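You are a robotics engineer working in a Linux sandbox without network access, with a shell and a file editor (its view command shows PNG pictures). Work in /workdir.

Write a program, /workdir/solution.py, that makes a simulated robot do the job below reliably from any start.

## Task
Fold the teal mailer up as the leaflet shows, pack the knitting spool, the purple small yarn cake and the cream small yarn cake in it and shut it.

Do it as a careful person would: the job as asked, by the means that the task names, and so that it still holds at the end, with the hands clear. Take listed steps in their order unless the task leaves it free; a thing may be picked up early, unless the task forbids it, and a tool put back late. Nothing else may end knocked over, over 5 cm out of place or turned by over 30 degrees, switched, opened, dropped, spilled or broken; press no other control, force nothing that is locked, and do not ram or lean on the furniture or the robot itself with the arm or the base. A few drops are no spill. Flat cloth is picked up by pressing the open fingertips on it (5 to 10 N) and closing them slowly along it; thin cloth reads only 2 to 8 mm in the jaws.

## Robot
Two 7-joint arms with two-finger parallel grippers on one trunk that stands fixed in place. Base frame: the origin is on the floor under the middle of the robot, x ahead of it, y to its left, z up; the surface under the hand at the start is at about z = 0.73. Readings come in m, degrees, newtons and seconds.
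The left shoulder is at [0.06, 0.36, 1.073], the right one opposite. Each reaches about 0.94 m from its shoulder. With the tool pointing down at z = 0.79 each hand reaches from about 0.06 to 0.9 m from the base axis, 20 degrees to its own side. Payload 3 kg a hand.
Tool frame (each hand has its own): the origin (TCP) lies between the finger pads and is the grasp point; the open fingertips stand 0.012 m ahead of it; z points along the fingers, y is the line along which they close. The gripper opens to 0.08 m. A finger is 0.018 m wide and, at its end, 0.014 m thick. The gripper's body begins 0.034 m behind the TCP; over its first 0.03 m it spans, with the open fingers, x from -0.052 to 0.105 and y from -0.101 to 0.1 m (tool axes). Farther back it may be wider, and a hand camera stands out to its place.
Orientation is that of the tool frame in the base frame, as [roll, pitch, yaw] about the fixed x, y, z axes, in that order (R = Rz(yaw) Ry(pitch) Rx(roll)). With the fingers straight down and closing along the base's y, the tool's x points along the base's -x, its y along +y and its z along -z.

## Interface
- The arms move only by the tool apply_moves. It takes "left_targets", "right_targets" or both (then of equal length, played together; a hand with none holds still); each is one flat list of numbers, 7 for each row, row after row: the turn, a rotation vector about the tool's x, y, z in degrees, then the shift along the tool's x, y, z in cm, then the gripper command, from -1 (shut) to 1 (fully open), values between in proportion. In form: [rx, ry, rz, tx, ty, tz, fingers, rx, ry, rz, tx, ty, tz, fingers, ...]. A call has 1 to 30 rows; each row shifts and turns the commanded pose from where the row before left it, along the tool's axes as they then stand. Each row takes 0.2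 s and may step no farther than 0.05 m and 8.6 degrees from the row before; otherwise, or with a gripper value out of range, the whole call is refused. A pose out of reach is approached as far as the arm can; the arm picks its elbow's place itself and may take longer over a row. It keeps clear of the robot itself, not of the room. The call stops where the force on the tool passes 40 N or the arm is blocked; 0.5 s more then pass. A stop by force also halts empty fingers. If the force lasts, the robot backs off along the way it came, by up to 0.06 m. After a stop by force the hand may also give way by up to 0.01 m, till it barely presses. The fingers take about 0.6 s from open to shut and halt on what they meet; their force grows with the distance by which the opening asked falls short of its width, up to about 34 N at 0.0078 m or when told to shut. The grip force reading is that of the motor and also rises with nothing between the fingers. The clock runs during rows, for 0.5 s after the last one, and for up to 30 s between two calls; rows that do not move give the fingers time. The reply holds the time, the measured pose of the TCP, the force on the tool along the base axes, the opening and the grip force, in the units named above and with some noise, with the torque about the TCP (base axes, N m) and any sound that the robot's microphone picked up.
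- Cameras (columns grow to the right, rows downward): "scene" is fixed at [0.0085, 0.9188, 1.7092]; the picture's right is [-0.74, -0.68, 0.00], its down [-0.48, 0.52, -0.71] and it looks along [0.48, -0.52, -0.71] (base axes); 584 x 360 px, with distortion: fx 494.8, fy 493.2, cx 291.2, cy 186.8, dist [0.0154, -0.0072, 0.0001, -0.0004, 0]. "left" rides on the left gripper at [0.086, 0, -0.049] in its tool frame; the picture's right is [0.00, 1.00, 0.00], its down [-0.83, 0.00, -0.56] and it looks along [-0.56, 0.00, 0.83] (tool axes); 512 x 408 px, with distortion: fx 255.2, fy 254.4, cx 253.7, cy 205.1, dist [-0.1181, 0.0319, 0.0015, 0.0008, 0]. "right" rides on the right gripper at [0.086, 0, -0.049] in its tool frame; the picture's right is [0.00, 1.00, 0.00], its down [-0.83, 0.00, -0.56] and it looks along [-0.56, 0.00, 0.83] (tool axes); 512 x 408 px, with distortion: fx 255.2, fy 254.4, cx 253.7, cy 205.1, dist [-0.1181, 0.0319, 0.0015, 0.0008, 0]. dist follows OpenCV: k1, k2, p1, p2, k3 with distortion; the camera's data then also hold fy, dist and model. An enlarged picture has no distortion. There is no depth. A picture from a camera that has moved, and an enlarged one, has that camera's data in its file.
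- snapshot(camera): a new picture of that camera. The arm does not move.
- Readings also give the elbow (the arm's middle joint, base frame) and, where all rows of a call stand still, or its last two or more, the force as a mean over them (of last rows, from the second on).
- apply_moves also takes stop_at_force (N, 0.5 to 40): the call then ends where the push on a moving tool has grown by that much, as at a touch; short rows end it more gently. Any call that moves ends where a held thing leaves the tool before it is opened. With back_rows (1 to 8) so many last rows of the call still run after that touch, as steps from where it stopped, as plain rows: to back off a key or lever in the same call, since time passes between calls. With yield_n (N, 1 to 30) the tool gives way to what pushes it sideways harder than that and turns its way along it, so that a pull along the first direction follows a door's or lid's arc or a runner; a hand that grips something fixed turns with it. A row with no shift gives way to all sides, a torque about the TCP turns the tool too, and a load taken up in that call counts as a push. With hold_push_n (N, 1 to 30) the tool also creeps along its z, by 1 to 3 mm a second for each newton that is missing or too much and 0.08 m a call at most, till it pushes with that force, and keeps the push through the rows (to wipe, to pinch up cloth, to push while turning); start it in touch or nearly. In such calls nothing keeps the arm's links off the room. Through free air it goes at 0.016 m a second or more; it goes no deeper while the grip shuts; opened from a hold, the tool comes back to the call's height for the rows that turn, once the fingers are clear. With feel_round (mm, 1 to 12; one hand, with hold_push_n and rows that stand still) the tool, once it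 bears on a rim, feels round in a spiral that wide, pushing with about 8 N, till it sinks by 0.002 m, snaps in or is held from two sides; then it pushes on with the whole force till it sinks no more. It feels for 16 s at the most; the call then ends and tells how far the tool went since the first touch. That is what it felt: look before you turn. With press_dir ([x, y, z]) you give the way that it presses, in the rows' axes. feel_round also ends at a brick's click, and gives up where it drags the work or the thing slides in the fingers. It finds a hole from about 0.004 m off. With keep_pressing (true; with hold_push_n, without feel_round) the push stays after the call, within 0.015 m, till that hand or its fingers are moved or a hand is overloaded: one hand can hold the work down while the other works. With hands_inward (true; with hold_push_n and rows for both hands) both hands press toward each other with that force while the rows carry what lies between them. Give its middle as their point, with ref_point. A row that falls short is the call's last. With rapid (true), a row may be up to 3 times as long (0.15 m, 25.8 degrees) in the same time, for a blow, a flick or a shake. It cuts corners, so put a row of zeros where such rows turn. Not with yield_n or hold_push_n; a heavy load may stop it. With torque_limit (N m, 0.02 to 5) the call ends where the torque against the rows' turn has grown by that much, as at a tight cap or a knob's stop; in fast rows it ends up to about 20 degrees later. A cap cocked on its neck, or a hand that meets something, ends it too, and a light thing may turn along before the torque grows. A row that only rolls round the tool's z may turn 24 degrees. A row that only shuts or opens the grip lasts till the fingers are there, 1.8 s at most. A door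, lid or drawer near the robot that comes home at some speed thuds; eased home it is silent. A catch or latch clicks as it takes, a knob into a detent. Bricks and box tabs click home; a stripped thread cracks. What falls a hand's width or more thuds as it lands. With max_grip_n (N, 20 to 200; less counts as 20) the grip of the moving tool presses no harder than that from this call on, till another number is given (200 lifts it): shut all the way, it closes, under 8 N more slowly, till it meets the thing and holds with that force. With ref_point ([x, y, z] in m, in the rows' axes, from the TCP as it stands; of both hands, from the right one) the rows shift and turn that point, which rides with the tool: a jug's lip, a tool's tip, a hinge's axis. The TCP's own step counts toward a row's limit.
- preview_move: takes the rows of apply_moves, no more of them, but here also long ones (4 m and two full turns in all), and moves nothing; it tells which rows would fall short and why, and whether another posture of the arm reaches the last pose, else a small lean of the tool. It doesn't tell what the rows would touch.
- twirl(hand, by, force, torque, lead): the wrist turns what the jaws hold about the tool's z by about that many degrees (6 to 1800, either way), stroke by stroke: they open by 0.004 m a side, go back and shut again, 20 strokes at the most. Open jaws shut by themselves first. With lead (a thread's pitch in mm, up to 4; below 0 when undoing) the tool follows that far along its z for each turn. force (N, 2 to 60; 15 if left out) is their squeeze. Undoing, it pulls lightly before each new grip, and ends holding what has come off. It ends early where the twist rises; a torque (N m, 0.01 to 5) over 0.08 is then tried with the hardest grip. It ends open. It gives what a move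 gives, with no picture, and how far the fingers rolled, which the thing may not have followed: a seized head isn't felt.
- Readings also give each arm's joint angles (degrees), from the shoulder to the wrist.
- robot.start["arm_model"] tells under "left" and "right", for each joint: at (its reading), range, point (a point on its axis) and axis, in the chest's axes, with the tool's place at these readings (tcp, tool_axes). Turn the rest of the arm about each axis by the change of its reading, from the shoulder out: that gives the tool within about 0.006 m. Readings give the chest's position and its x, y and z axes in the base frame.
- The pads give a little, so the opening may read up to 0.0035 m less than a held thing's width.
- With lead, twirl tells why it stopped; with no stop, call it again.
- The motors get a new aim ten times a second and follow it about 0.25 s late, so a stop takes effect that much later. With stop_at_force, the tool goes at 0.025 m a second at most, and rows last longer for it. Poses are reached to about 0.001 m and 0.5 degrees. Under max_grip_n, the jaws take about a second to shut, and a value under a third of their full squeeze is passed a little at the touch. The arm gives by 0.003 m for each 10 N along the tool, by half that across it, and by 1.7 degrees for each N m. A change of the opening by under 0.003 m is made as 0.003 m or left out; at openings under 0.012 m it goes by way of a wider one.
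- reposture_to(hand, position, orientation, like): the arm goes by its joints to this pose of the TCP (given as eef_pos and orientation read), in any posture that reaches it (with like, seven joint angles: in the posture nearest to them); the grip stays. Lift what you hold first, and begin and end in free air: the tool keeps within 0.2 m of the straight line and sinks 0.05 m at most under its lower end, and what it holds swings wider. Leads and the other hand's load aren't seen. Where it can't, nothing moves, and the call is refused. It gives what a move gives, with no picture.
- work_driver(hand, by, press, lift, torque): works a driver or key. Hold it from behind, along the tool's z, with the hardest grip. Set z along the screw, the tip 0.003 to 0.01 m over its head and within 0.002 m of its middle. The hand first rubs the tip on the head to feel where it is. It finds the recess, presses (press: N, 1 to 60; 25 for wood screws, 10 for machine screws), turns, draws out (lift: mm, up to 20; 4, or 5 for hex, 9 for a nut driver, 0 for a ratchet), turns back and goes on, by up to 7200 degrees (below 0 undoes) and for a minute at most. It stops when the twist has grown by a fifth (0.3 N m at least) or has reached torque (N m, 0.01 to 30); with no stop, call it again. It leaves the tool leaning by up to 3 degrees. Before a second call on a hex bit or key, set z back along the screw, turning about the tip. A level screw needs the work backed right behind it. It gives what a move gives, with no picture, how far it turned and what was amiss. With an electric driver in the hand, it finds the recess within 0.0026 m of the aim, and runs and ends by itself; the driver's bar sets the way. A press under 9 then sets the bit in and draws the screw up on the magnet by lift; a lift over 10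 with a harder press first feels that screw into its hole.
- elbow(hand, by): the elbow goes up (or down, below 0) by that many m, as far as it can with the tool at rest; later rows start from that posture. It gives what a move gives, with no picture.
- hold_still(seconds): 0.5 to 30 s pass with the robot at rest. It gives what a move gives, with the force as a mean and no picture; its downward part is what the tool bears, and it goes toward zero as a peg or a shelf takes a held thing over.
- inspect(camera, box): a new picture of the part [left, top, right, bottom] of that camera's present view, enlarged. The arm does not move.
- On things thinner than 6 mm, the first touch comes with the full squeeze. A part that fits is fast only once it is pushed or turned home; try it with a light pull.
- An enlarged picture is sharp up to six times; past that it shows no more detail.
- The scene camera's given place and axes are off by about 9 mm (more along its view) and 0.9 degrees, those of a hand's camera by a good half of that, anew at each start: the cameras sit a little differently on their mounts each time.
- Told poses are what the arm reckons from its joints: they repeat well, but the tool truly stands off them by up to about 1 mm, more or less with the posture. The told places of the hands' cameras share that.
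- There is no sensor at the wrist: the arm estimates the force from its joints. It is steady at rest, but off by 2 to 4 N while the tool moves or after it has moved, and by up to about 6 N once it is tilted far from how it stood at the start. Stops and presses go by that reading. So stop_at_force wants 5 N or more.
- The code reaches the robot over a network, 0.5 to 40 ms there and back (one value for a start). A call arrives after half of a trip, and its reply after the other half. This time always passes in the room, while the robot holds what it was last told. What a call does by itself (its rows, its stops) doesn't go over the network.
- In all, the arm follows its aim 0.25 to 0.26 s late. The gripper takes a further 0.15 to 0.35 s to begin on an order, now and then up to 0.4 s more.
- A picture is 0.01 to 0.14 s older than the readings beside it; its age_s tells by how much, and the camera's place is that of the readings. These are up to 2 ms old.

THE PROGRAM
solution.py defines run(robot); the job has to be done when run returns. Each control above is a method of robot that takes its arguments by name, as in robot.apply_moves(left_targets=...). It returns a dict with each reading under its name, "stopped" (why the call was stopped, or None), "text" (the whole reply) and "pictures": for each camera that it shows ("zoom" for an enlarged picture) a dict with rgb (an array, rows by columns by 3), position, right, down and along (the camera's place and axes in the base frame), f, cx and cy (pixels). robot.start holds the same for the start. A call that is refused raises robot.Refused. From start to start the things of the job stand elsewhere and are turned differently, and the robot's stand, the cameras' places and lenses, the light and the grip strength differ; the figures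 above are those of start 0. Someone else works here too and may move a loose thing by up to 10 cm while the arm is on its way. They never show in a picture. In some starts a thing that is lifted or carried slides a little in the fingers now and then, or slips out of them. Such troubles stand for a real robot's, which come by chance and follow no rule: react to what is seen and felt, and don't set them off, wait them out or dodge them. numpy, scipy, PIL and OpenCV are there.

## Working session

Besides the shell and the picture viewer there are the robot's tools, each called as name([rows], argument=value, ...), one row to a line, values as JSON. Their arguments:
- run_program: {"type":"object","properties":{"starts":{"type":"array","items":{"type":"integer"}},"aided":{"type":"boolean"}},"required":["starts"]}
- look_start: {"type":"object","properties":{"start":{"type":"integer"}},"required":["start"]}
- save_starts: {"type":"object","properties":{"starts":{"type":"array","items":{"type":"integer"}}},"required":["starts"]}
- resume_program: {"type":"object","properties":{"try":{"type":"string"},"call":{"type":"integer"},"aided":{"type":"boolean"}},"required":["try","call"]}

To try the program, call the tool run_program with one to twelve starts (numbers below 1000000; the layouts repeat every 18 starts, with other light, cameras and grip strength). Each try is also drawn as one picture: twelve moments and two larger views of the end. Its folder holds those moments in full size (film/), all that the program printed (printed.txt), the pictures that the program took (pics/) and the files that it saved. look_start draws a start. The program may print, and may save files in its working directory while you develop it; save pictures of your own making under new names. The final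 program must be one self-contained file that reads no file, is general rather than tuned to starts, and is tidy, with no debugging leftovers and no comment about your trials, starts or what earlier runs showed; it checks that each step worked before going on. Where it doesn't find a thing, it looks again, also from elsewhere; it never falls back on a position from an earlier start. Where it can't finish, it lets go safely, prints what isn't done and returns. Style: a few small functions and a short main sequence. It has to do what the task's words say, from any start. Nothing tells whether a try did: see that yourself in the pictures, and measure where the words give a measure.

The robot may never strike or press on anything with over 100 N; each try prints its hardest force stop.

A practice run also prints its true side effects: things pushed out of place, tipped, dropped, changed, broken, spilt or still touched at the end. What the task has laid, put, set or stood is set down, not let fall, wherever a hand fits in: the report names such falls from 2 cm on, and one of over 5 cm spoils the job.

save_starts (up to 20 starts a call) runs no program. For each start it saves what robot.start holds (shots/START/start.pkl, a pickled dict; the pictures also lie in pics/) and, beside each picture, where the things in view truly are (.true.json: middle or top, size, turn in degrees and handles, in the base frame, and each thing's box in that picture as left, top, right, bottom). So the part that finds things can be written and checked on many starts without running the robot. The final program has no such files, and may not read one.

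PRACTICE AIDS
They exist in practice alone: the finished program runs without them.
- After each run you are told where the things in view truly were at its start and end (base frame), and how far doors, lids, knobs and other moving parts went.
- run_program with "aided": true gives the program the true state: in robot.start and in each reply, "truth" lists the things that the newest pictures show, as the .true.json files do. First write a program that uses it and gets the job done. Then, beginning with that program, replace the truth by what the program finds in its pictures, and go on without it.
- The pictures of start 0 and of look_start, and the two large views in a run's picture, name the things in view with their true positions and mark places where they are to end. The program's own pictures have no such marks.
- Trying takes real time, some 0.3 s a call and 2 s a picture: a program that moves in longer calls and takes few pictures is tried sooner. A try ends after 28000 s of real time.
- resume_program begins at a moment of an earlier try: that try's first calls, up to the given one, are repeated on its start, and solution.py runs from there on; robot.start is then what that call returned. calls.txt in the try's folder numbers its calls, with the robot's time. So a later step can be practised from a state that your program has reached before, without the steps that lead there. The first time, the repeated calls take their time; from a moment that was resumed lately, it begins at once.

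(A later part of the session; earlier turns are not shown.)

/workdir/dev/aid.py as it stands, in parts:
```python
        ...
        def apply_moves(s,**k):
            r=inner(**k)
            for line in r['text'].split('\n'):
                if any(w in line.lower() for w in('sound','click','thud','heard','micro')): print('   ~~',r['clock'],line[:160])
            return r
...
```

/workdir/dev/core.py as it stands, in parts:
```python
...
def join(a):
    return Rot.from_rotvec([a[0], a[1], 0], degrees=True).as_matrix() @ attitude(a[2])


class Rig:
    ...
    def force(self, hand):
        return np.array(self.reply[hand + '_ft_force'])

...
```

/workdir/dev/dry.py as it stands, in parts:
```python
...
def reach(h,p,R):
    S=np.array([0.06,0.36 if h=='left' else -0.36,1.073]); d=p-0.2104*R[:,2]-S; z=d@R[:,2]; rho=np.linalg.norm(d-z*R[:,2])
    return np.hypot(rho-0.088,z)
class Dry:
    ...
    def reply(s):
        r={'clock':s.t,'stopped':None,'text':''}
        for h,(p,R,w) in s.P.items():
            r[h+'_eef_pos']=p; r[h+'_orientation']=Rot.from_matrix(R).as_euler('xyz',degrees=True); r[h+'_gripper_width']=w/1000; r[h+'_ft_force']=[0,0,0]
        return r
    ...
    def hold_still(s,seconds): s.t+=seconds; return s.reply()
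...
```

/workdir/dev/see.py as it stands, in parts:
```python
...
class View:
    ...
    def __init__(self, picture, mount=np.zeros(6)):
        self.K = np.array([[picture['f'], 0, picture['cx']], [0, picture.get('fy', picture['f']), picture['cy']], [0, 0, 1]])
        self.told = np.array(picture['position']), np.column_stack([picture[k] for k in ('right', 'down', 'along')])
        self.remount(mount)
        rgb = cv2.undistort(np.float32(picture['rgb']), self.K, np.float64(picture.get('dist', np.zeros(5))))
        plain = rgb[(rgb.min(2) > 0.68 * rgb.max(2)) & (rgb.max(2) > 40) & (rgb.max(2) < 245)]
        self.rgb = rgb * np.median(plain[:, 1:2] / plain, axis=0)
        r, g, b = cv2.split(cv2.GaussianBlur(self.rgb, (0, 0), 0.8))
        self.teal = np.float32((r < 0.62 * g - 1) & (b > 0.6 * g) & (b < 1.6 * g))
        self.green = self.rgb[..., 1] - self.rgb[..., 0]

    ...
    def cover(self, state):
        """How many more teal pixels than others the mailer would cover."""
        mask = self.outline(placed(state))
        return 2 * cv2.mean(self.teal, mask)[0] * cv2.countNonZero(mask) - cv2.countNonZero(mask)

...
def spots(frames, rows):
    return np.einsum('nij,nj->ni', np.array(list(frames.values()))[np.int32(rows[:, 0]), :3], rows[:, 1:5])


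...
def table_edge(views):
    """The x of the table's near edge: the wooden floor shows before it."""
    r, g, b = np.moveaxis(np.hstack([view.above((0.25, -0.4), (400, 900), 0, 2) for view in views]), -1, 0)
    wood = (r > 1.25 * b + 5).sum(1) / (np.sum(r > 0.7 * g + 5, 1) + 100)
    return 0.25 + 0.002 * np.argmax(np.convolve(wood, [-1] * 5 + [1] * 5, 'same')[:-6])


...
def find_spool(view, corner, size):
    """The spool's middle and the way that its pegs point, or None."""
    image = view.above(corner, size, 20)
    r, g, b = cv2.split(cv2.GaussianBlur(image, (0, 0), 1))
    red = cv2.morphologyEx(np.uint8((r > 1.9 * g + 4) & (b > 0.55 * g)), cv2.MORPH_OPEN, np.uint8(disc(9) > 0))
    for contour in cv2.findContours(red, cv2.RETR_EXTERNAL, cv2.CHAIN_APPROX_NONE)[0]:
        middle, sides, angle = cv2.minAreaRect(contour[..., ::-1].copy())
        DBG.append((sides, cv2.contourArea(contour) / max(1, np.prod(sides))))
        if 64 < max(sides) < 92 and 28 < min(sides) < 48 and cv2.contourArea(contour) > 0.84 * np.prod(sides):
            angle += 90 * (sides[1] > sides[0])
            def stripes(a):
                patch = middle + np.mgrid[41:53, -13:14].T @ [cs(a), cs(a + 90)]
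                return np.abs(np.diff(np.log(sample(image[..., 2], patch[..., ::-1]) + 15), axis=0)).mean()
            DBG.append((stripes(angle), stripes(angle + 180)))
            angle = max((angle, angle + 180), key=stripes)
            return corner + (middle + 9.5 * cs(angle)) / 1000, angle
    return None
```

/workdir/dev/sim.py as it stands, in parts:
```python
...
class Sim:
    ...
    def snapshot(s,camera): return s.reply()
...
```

```bash
mkdir -p /workdir/dev/src; cd /workdir/dev/src; cat > a_core.py <<'E'
"""Fold the teal mailer, pack the spool and the two yarn cakes in it, and shut it.

Lengths are in mm and angles in degrees. The hand cameras follow the mailer by fitting a hinged model
of its panels to its teal silhouette; every step is checked that way and repeated where it fell short.
Card springs back, so each crease is bent well past the angle that it is to keep.
"""
import re

import cv2
import numpy as np
from scipy.optimize import least_squares
from scipy.spatial.transform import Rotation as Rot

HANDS = ('left', 'right')
TABLE = 730.0   # height of the table top
TIP = 12.4      # the fingertips, ahead of the TCP
FINGER = 14.0   # thickness of a fingertip
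SKIN = 1.3      # half the thickness of the card
PLACE = ('x', 'y', 'yaw')


class Trouble(Exception):
    pass


# ---------------------------------------------------------------- the arms

def rot(axis, degrees):
    return Rot.from_euler(axis, degrees, degrees=True).as_matrix()


def cs(degrees):
    return np.array([np.cos(np.radians(degrees)), np.sin(np.radians(degrees))])


def bearing(vector):
    return np.degrees(np.arctan2(vector[1], vector[0]))


def attitude(camera, lean=0.0, toward=0.0):
    """Fingers down, the camera on the side `camera`, the wrist leaning toward the side `toward`."""
    swing = Rot.from_rotvec(np.append(cs(toward + 90), 0) * lean, degrees=True).as_matrix()
    return swing @ rot('z', camera) @ np.diag([1.0, -1.0, -1.0])


def split(hand, R):
    """An attitude as lean vector and heading, the heading within the wrist's range."""
    axis = np.cross([0, 0, -1], R[:, 2])
    swing = axis / max(np.linalg.norm(axis), 1e-12) * bearing((-R[2, 2], np.linalg.norm(axis)))
    heading = bearing(Rot.from_rotvec(-swing, degrees=True).apply(R[:, 0]))
    low = -60 if hand == 'left' else 60
    return np.append(swing[:2], (heading - low) % 360 + low)


def rows_between(a, b, n):
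    """The n rows of apply_moves that lead from a to b, each given as position, split attitude and opening."""
    way = np.linspace(a, b, n + 1)
    R = Rot.from_rotvec(way[:, 3:6] * [1, 1, 0], degrees=True) * Rot.from_matrix([attitude(h) for h in way[:, 5]])
    return np.column_stack([(R[:-1].inv() * R[1:]).as_rotvec(degrees=True),
                            R[:-1].inv().apply(np.diff(way[:, :3], axis=0)) / 10,
                            np.clip(way[1:, 6] / 40 - 1, -1, 1)])


class Rig:
    """Both arms. A way point is (TCP position, attitude, opening)."""

    def __init__(self, robot):
        self.robot, self.reply = robot, robot.start
        self.aim = {h: (*self.pose(h), 80) for h in HANDS}
        self.mounts = {h: np.zeros(6) for h in HANDS}
        self.holder, self.clicks = None, 0

    def pose(self, hand):
        return 1000 * np.array(self.reply[hand + '_eef_pos']), rot('xyz', self.reply[hand + '_orientation'])

    def width(self, hand):
        return 1000 * self.reply[hand + '_gripper_width']

    def load(self, hand):
        return self.reply[hand + '_ft_force'][2]

    def view(self, hand):
        return View(self.robot.snapshot(camera=hand)['pictures'][hand], self.mounts[hand])

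    def take(self, reply):
        self.reply = reply
        self.clicks += sum(line.count('click') for line in re.findall('^heard.*', reply['text'], re.M))

    def wait(self, seconds):
        self.take(self.robot.hold_still(seconds=seconds))

    def plan(self, ways, step, turn):
        """For each hand the way points cut into rows, and for each row the leg that it is on."""
        points = {h: [np.r_[p, split(h, R), w] for p, R, w in [self.aim[h]] + way] for h, way in ways.items()}
        rows, legs = {h: [] for h in ways}, []
        for leg, ends in enumerate(zip(*(zip(p, p[1:]) for p in points.values()))):
            fine = np.vstack([rows_between(a, b, 8) for a, b in ends])
            turns, shifts = np.linalg.norm(fine[:, :6].reshape(-1, 2, 3), axis=2).max(0) * [8, 80]
            n = max(1, int(np.ceil(max(turns / turn, shifts / step) - 1e-6)))
            legs += [leg] * n
            for h, (a, b) in zip(ways, ends):
                rows[h].extend(rows_between(a, b, n))
        return rows, legs

    def move(self, step=45.0, turn=8.0, loose=0, **ways):
        """Go through the way points; `loose` times the move goes on after card has slid off a finger."""
        options = {k: ways.pop(k) for k in list(ways) if k not in HANDS}
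        ways = {h: w if isinstance(w, list) else [w] for h, w in ways.items()}
        ways = {h: w + w[-1:] * (max(map(len, ways.values())) - len(w)) for h, w in ways.items()}
        rows, legs = self.plan(ways, step, turn)
        for k in range(0, len(legs), 30):
            targets = {h + '_targets': np.ravel(r[k:k + 30]).tolist() for h, r in rows.items()}
            self.take(self.robot.apply_moves(**targets, **options))
            why = self.reply['stopped'] or ''.join(re.findall('.*out of reach.*', self.reply['text']))
            if why:
                row = re.search(r'row (\d+)', why)
                row = min(k + int(row[1]) - 1 if row else k, len(legs) - 1)
                for h in ways:
                    self.aim[h] = (*self.pose(h), 40 * (rows[h][row][6] + 1))
                if loose and 'left the tool' in why:
                    return self.move(step, turn, loose - 1, **{h: w[legs[row]:] for h, w in ways.items()}, **options)
                raise Trouble(why)
        self.aim.update({h: w[-1] for h, w in ways.items()})

    def lift(self, hand, height, **options):
        p, R, w = self.aim[hand]
        self.move(**{hand: (p + [0, 0, height], R, w)}, **options)

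    def jaws(self, hand, width, rows=4):
        self.move(loose=3, **{hand: [(*self.aim[hand][:2], width)] * rows})

    def press(self, hand, newtons, unloaded):
        """Go down or up till the hand bears on what is under it with that force."""
        for _ in range(4):
            missing = newtons - (self.load(hand) - unloaded)
            if abs(missing) < 2.5:
                break
            self.lift(hand, -np.clip(missing / 3.5, -4, 4), step=3, loose=3)


# ---------------------------------------------------------------- the mailer

def blank():
    """The mailer's panels: the panel that each hangs on, a point of its crease, the way it points, its outline."""
    def both(half):
        return half + [(-u, v) for u, v in half[::-1]]
    panels = {'base': (None, (0, 0), 0, both([(93.4, -56.5), (93.4, 56.5)])),
              'front': ('base', (0, -56.5), -90, both([(4, -100.5), (12, -111), (90.5, -111), (90.5, -56.5)])),
              'back': ('base', (0, 56.5), 90, both([(90.5, 56.5), (90.5, 111.5)])),
              'lid': ('back', (0, 111.5), 90, both([(82, 111.5), (82, 221.2)])),
              'tuck': ('lid', (0, 221.2), 90, both([(76.8, 221.2), (76.8, 252), (71.5, 264), (58, 270)]))}
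    ear = [(90, 59.5), (139, 59.5), (142, 62.5), (142, 93.5), (117, 107.3), (90, 109)]
    wing = [(81.9, 113), (99, 121.5), (114, 137.5), (127.6, 160), (127.6, 199), (81.9, 215)]
    for s in (1, -1):
        for name, parent, crease, outline in (
                ('front ear', 'front', 90, [(u, -v) for u, v in ear]),
                ('back ear', 'back', 90, ear),
                ('outer', 'base', 93.4, [(93.4, -58), (148.3, -58), (148.3, 58), (93.4, 58)]),
                ('ridge', ('outer', s), 148.3, [(148.3, -53), (155, -53), (155, 53), (148.3, 53)]),
                ('inner', ('ridge', s), 155, [(155, -53), (208, -50.2), (208, 50.2), (155, 53)]),
                ('wing', 'lid', 81.9, wing)):
            panels[name, s] = (parent, (s * crease, 0), 90 - 90 * s, [(s * u, v) for u, v in outline])
    return panels


PANELS = blank()


class Mailer(dict):
    """The mailer's x, y and yaw and each panel's fold angle.

    In its own frame u points to its right (side s = 1; left is s = -1), v toward the lid and z up."""

    def changed(self, figures):
        return Mailer({**self, **dict(figures)})

    def world(self, point):
        return rot('z', self['yaw']) @ point + [self['x'], self['y'], TABLE]

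    def local(self, point):
        return (point - self.world([0, 0, 0])) @ rot('z', self['yaw'])

    def at(self, point, R, width, tool=(0, 0, TIP)):
        """The way point that puts the tool's point `tool` at `point`."""
        R = rot('z', self['yaw']) @ R
        return self.world(point) - R @ tool, R, width

    def frames(self):
        """Each panel's place in the base frame, as a matrix on its points (u, v, w, 1)."""
        frames = {}
        for name, (parent, crease, out, _) in PANELS.items():
            T = np.eye(4)
            if parent:
                T[:3, :3] = cv2.Rodrigues(np.append(cs(out - 90), 0) * np.radians(self[name]))[0]
                T[:3, 3] = (np.eye(3) - T[:3, :3]) @ [*crease, 0]
            else:
                T[:3] = np.column_stack([rot('z', self['yaw']), [self['x'], self['y'], TABLE + SKIN]])
            frames[name] = frames[parent] @ T if parent else T
        return frames
E
cat > b_see.py <<'E'


# ---------------------------------------------------------------- seeing

def sample(image, pixels):
    return cv2.remap(image, *np.moveaxis(np.float32(pixels), -1, 0), cv2.INTER_LINEAR)


def spots(frames, rows):
    """The places of points that are given as rows (panel number, u, v, w, 1, ...)."""
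    return np.einsum('nij,nj->ni', np.array(list(frames.values()))[np.int32(rows[:, 0]), :3], rows[:, 1:5])


class View:
    """A hand camera's picture, straightened, white-balanced and black where the open fingers are."""

    def __init__(self, picture, mount):
        self.K = np.array([[picture['f'], 0, picture['cx']], [0, picture['fy'], picture['cy']], [0, 0, 1]])
        self.told = 1000 * np.array(picture['position']), np.column_stack([picture[k] for k in ('right', 'down', 'along')])
        self.remount(mount)
        rgb = cv2.undistort(np.float32(picture['rgb']), self.K, np.float64(picture['dist']))
        down, right = np.indices(rgb.shape[:2]) - self.K[1::-1, 2, None, None]
        self.clear = np.float32((down < 60) | (np.abs(right) < 78))
        grey = rgb[(rgb.min(2) > 0.68 * rgb.max(2)) & (rgb.max(2) > 40) & (rgb.max(2) < 245)]
        self.rgb = rgb * np.median(grey[:, 1:2] / grey, axis=0) * self.clear[..., None]
        r, g, b = cv2.split(cv2.GaussianBlur(self.rgb, (0, 0), 0.8))
        self.teal = np.float32((r < 0.62 * g - 1) & (b > 0.6 * g) & (b < 1.6 * g))
        self.green = self.rgb[..., 1] - self.rgb[..., 0]

    def remount(self, mount):
        """Shift and turn the camera from its told place."""
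        place, axes = self.told
        self.place, self.axes = place + axes @ mount[:3], axes @ cv2.Rodrigues(np.radians(mount[3:]))[0]

    def pixels(self, points):
        seen = (points - self.place) @ self.axes @ self.K.T
        return seen[..., :2] / np.maximum(seen[..., 2:], 10)

    def point(self, pixel, height):
        ray = self.axes @ np.linalg.solve(self.K, [*pixel, 1])
        return self.place + ray * (TABLE + height - self.place[2]) / ray[2]

    def above(self, corner, size, height):
        """The picture laid out on a level plane: a row for each mm of x and a column for each mm of y."""
        x, y = np.mgrid[:size[0], :size[1]]
        return sample(self.rgb, self.pixels(np.dstack([x + corner[0], y + corner[1], 0 * x + TABLE + height])))

    def faces(self, frames):
        """For each panel the corners (u, v, w, 1) of the face that is turned to the camera, and their pixels."""
        for name, T in frames.items():
            face = np.array([(u, v, SKIN * np.sign(T[:3, 2] @ (self.place - T[:3, 3])), 1) for u, v in PANELS[name][3]])
            yield face, self.pixels(face @ T[:3].T)

    def silhouette(self, frames):
        mask = np.zeros(self.teal.shape, np.uint8)
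        for _, corners in self.faces(frames):
            cv2.fillPoly(mask, [np.int32(16 * corners)], 1, shift=4)
        return cv2.morphologyEx(mask, cv2.MORPH_CLOSE, np.ones((3, 3), np.uint8))

    def cover(self, frames):
        """How many more teal pixels than others the mailer would cover."""
        covered = self.silhouette(frames) > 0
        return 2 * self.teal[covered].sum() - self.clear[covered].sum()

    def rim(self, frames, window):
        """Points of the silhouette's edge with their normals, the nearest teal edges along those, and how far off."""
        rows = []
        for i, (face, corners) in enumerate(self.faces(frames)):
            sense = np.sign(cv2.contourArea(np.float32(corners), True))
            for a, b, side in zip(face, np.roll(face, -1, 0), np.roll(corners, -1, 0) - corners):
                length = np.linalg.norm(side)
                for p in np.linspace(a, b, int(min(length, 400) / 4) + 2)[1:-1]:
                    rows.append([i, *p, *(sense * side[::-1] * [1, -1] / length)])
        rows = np.reshape(rows, (-1, 7))
        at, normal = self.pixels(spots(frames, rows)), rows[:, 5:]

        def along(image, t):
            return sample(image, at[:, None] + t[..., None] * normal[:, None])
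        keep = along(self.clear * (1 - self.silhouette(frames)), np.array([2.0, 4.0])).min(1) > 0.9
        t = np.arange(-window - 2.5, window + 3)
        keep &= along(self.clear, t).min(1) > 0.9
        teal = along(self.teal, t) > 0.5
        edge = teal[:, :-3] & teal[:, 1:-2] & ~teal[:, 2:-1] & ~teal[:, 3:]
        near = (t[1:-2] + 0.5)[np.argmin(np.abs(t[1:-2] + 0.5) + 99 * ~edge, 1)]
        green = along(self.green, near[:, None] + np.arange(-3, 2.1, 0.5))
        share = np.clip((green - green[:, -1:]) / np.maximum(green[:, :1] - green[:, -1:], 1), 0, 1)
        off = np.where(edge.any(1), near - 3.25 + 0.5 * share.sum(1), np.nan)
        return rows[keep], (at + off[:, None] * normal)[keep], off[keep]


def cover(views, box):
    frames = box.frames()
    return sum(view.cover(frames) for view in views)


def search(views, box, free):
    """Step the free figures till the model covers the teal in the views best."""
    best = cover(views, box)
    for step in (32, 16, 8, 4, 2):
        for _ in range(8):
            before = best
            for name in free:
                for sign in (1, -1) if name in PLACE else (1, -1, -2, -3):
                    trial = box.changed({name: box[name] + sign * step * (0.5 if name == 'yaw' else 1)})
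                    score = cover(views, trial) if name in PLACE or -25 < trial[name] < 115 else best
                    if score > best + 25:
                        box, best = trial, score
            if best == before:
                break
    return box


def refine(views, box, free, cameras=()):
    """Fit the model to the teal edges; `cameras` lists the views of each camera whose mount is fitted too.

    Gives the model, the share of its edge that matches, and the mounts."""
    start = np.r_[[box[name] for name in free], np.zeros(6 * len(cameras))]
    doubt = np.r_[np.full(len(free), 6.0), [5, 5, 5, 0.5, 0.5, 0.5] * len(cameras)]

    def frames_at(x):
        for group, mount in zip(cameras, x[len(free):].reshape(-1, 6)):
            for view in group:
                view.remount(mount)
        return box.changed(zip(free, x)).frames()

    def misfit(x):
        frames = frames_at(x)
        return np.concatenate([(x - start) / doubt] + [
            ((view.pixels(spots(frames, rows)) - edge) * rows[:, 5:]).sum(1)[np.isfinite(off)]
            for view, (rows, edge, off) in zip(views, rims)])
    x = start
    for window in (10, 6, 3, 2):
        rims = [view.rim(frames_at(x), window) for view in views]
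        x = least_squares(misfit, x, loss='cauchy', f_scale=window / 4, max_nfev=8).x
    off = np.concatenate([view.rim(frames_at(x), 2)[2] for view in views])
    return box.changed(zip(free, x)), np.sum(np.abs(off) < 1.5) / max(len(off), 100), x[len(free):].reshape(-1, 6)


def locate(views, box):
    """The model moved to the largest patch of teal, in the turn that suits it best."""
    count, _, stats, middles = cv2.connectedComponentsWithStats(np.uint8(views[0].teal))
    if count < 2:
        return box
    middle = views[0].point(middles[1 + np.argmax(stats[1:, 4])], 3)[:2]
    tries = [box.changed(zip(PLACE, (*middle - 50 * cs(yaw + 90), yaw))) for yaw in range(-240, 120, 15)]
    tries = sorted(tries, key=lambda b: cover(views, b))[-4:]
    return max((search(views, b, PLACE) for b in tries), key=lambda b: cover(views, b))


def table_edge(view):
    """The x of the table's near edge: the wooden floor shows before it."""
    r, g, b = np.moveaxis(view.above((250, -400), (400, 900), 0), -1, 0)
    wood = np.sum(r > 1.25 * b + 5, 1) / (np.sum(r > 0.7 * g + 5, 1) + 200)
    return 250 + np.argmax(np.convolve(wood, [-1] * 10 + [1] * 10, 'same')[:-12])


def disc(diameter):
    kernel = cv2.getStructuringElement(cv2.MORPH_ELLIPSE, (diameter, diameter))
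    return np.float32(kernel) / kernel.sum()


def find_cake(image, yarn):
    """The middle of the round patch of yarn, or None."""
    fill, around = (cv2.filter2D(np.float32(yarn), -1, disc(d), borderType=cv2.BORDER_CONSTANT) for d in (57, 81))
    best = np.unravel_index(np.argmax(cv2.GaussianBlur(fill - around, (0, 0), 2)), fill.shape)
    return (np.array(best), None) if fill[best] > 0.45 else None


def find_purple(image):
    r, g, b = cv2.split(cv2.GaussianBlur(image, (0, 0), 1.5))
    return find_cake(image, (b > 1.35 * g + 2) & (r > g))


def find_cream(image):
    """Cream yarn has much the colour of the table, but shows its strands."""
    r, g, b = cv2.split(cv2.GaussianBlur(image, (0, 0), 1.5))
    light = np.log(image[..., 1] + 15)
    strands = np.abs(cv2.GaussianBlur(light, (0, 0), 0.7) - cv2.GaussianBlur(light, (0, 0), 1.8))
    strands = cv2.medianBlur(np.uint8(np.clip(1000 * strands, 0, 255)), 9)
    pale = (r > 0.93 * g) & (r < 1.25 * g) & (b > 0.62 * r) & (b < 1.05 * g) & (g > 12)
    return find_cake(image, pale & (strands > 1.5 * np.median(strands[g > 8]) + 3))


def find_spool(image):
    """The spool's middle and the way that its pegs point, or None."""
    r, g, b = cv2.split(cv2.GaussianBlur(image, (0, 0), 1))
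    red = np.uint8((r * b > 1.3 * g * g + 10) & (r > 1.15 * b) & (r > 1.2 * g) | (r > 2.6 * g + 3) & (r > 2 * b))
    red = cv2.morphologyEx(cv2.morphologyEx(red, cv2.MORPH_CLOSE, np.uint8(disc(5) > 0)), cv2.MORPH_OPEN, np.uint8(disc(13) > 0))
    for contour in cv2.findContours(red.T.copy(), cv2.RETR_EXTERNAL, cv2.CHAIN_APPROX_NONE)[0]:
        middle, sides, angle = cv2.minAreaRect(contour)
        if 64 < max(sides) < 105 and 27 < min(sides) < 54 and cv2.contourArea(contour) > 0.78 * np.prod(sides):
            def stripes(a):
                patch = middle + np.mgrid[41:53, -13:14].T @ [cs(a), cs(a + 90)]
                return np.abs(np.diff(np.log(sample(image[..., 2], patch[..., ::-1]) + 15), axis=0)).mean()
            angle += 90 * (sides[1] > sides[0])
            angle = max((angle, angle + 180), key=stripes)
            return middle + 9.5 * cs(angle), angle
    return None
E
cd /workdir; cat > dev/v5.py <<'E'
import pickle,time,sys
for f in('a_core','b_see'): exec(open(f'dev/src/{f}.py').read())
np.set_printoptions(precision=1,suppress=True,linewidth=200)
for n in (1,2,5,8,9,14):
    D=pickle.load(open(f'runs/046_start{n}/views.pkl','rb'))
    V={h:[View(d['pic'],np.zeros(6)) for d in D if d['hand']==h and d['tag']=='cal'] for h in HANDS}
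    T={e['name']:e for d in D for e in d['truth']}
    ax=T['teal mailer right outer wall']['axis']; yaw=np.degrees(np.arctan2(ax[1],ax[0]))+90
    t0=time.time(); s=locate(V['left'][:1],Mailer.fromkeys(PANELS,0.)); t1=time.time(); s['yaw']=yaw
    s,q,m=refine(V['left']+V['right'],s,('x','y'),[V['left'],V['right']])
    edge=table_edge(V['left'][0]); print(n,'q',round(q,2),'edge',edge,round(t1-t0,1),round(time.time()-t1,1))
    cakes=1000*np.array([e['centre'][:2] for e in D[0]['truth'] if 'cake' in e['name']]); sp=T['knitting spool']
    for d in D:
        if d['tag']=='cal': continue
        v=View(d['pic'],m[1]); corner=np.array([edge+10,-470]); size=(430,520); out=[]
        for f in(find_purple,find_cream):
            p=f(v.above(corner,size,26)); p=p and p[0]+corner
            out+=[f.__name__[5],None if p is None else (p-cakes[np.argmin(np.linalg.norm(cakes-p,axis=1))])]
        p=find_spool(v.above(corner,size,21))
        print('   ',d['tag'],*out,'s',*((p[0]+corner-1000*np.array(sp['centre'][:2]),round((p[1]-sp['yaw']+90)%360-90)) if p else [None]))
E
python dev/v5.py
```

```text
1 q 1.0 edge 431 0.2 0.4
    tray p [ 0. -1.] c [-11.   1.] s [-0.4 -0.4] 1
    near p [1. 0.] c [-10.   4.] s [1.2 1.4] 1
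    near p [0. 1.] c [-7. -1.] s [-1.1  2.5] 0
    near p [-2.  1.] c [1. 2.] s None
2 q 0.98 edge 531 0.2 0.3
    tray p [2. 0.] c [2. 2.] s [3.3 1.1] 0
    near p None c None s None
    near p [ 1. -1.] c [-1.  0.] s [ 1.5 -0.3] -2
    near p [3. 0.] c [1. 0.] s None
5 q 0.99 edge 432 0.2 0.3
    tray p [1. 0.] c [1. 3.] s [ 0.8 -1.2] 0
    near p [-2.  0.] c None s [1.7 0.1] 0
    near p [ 0. -1.] c [6. 1.] s [-0.7  1.2] 0
    near p [-2.  0.] c [0. 1.] s None
8 q 1.0 edge 434 0.2 0.4
    tray p [1. 0.] c [-8.  2.] s [5.  2.8] 0
    near p [ 1. -1.] c None s [3.7 1.8] 0
    near p [1. 0.] c [-2.  1.] s [2.4 3.9] 0
    near p [-1.  2.] c [0. 2.] s [1.8 3.3] 1
9 q 0.99 edge 431 0.2 0.3
    tray p [-1. -2.] c [1. 0.] s [ 1.5 -3.2] -1
    near p [ 0. -2.] c None s [ 2.  -2.7] 0
    near p [ 0. -2.] c [0. 4.] s [ 0.2 -3.5] -1
    near p [-1. -2.] c [ 0. -1.] s [ 1.  -2.9] 1
14 q 0.99 edge 382 0.2 0.4
    tray p [ 0. -1.] c [-2.  1.] s [ 1.5 -1.2] 0
    near p [ 1. -1.] c [-1.  1.] s [0.8 0.2] 1
    near p [ 0. -1.] c [5. 3.] s [-1.7  1.4] 0
    near p [-1. -1.] c [-1.  1.] s [2.3 2.5] 6
```

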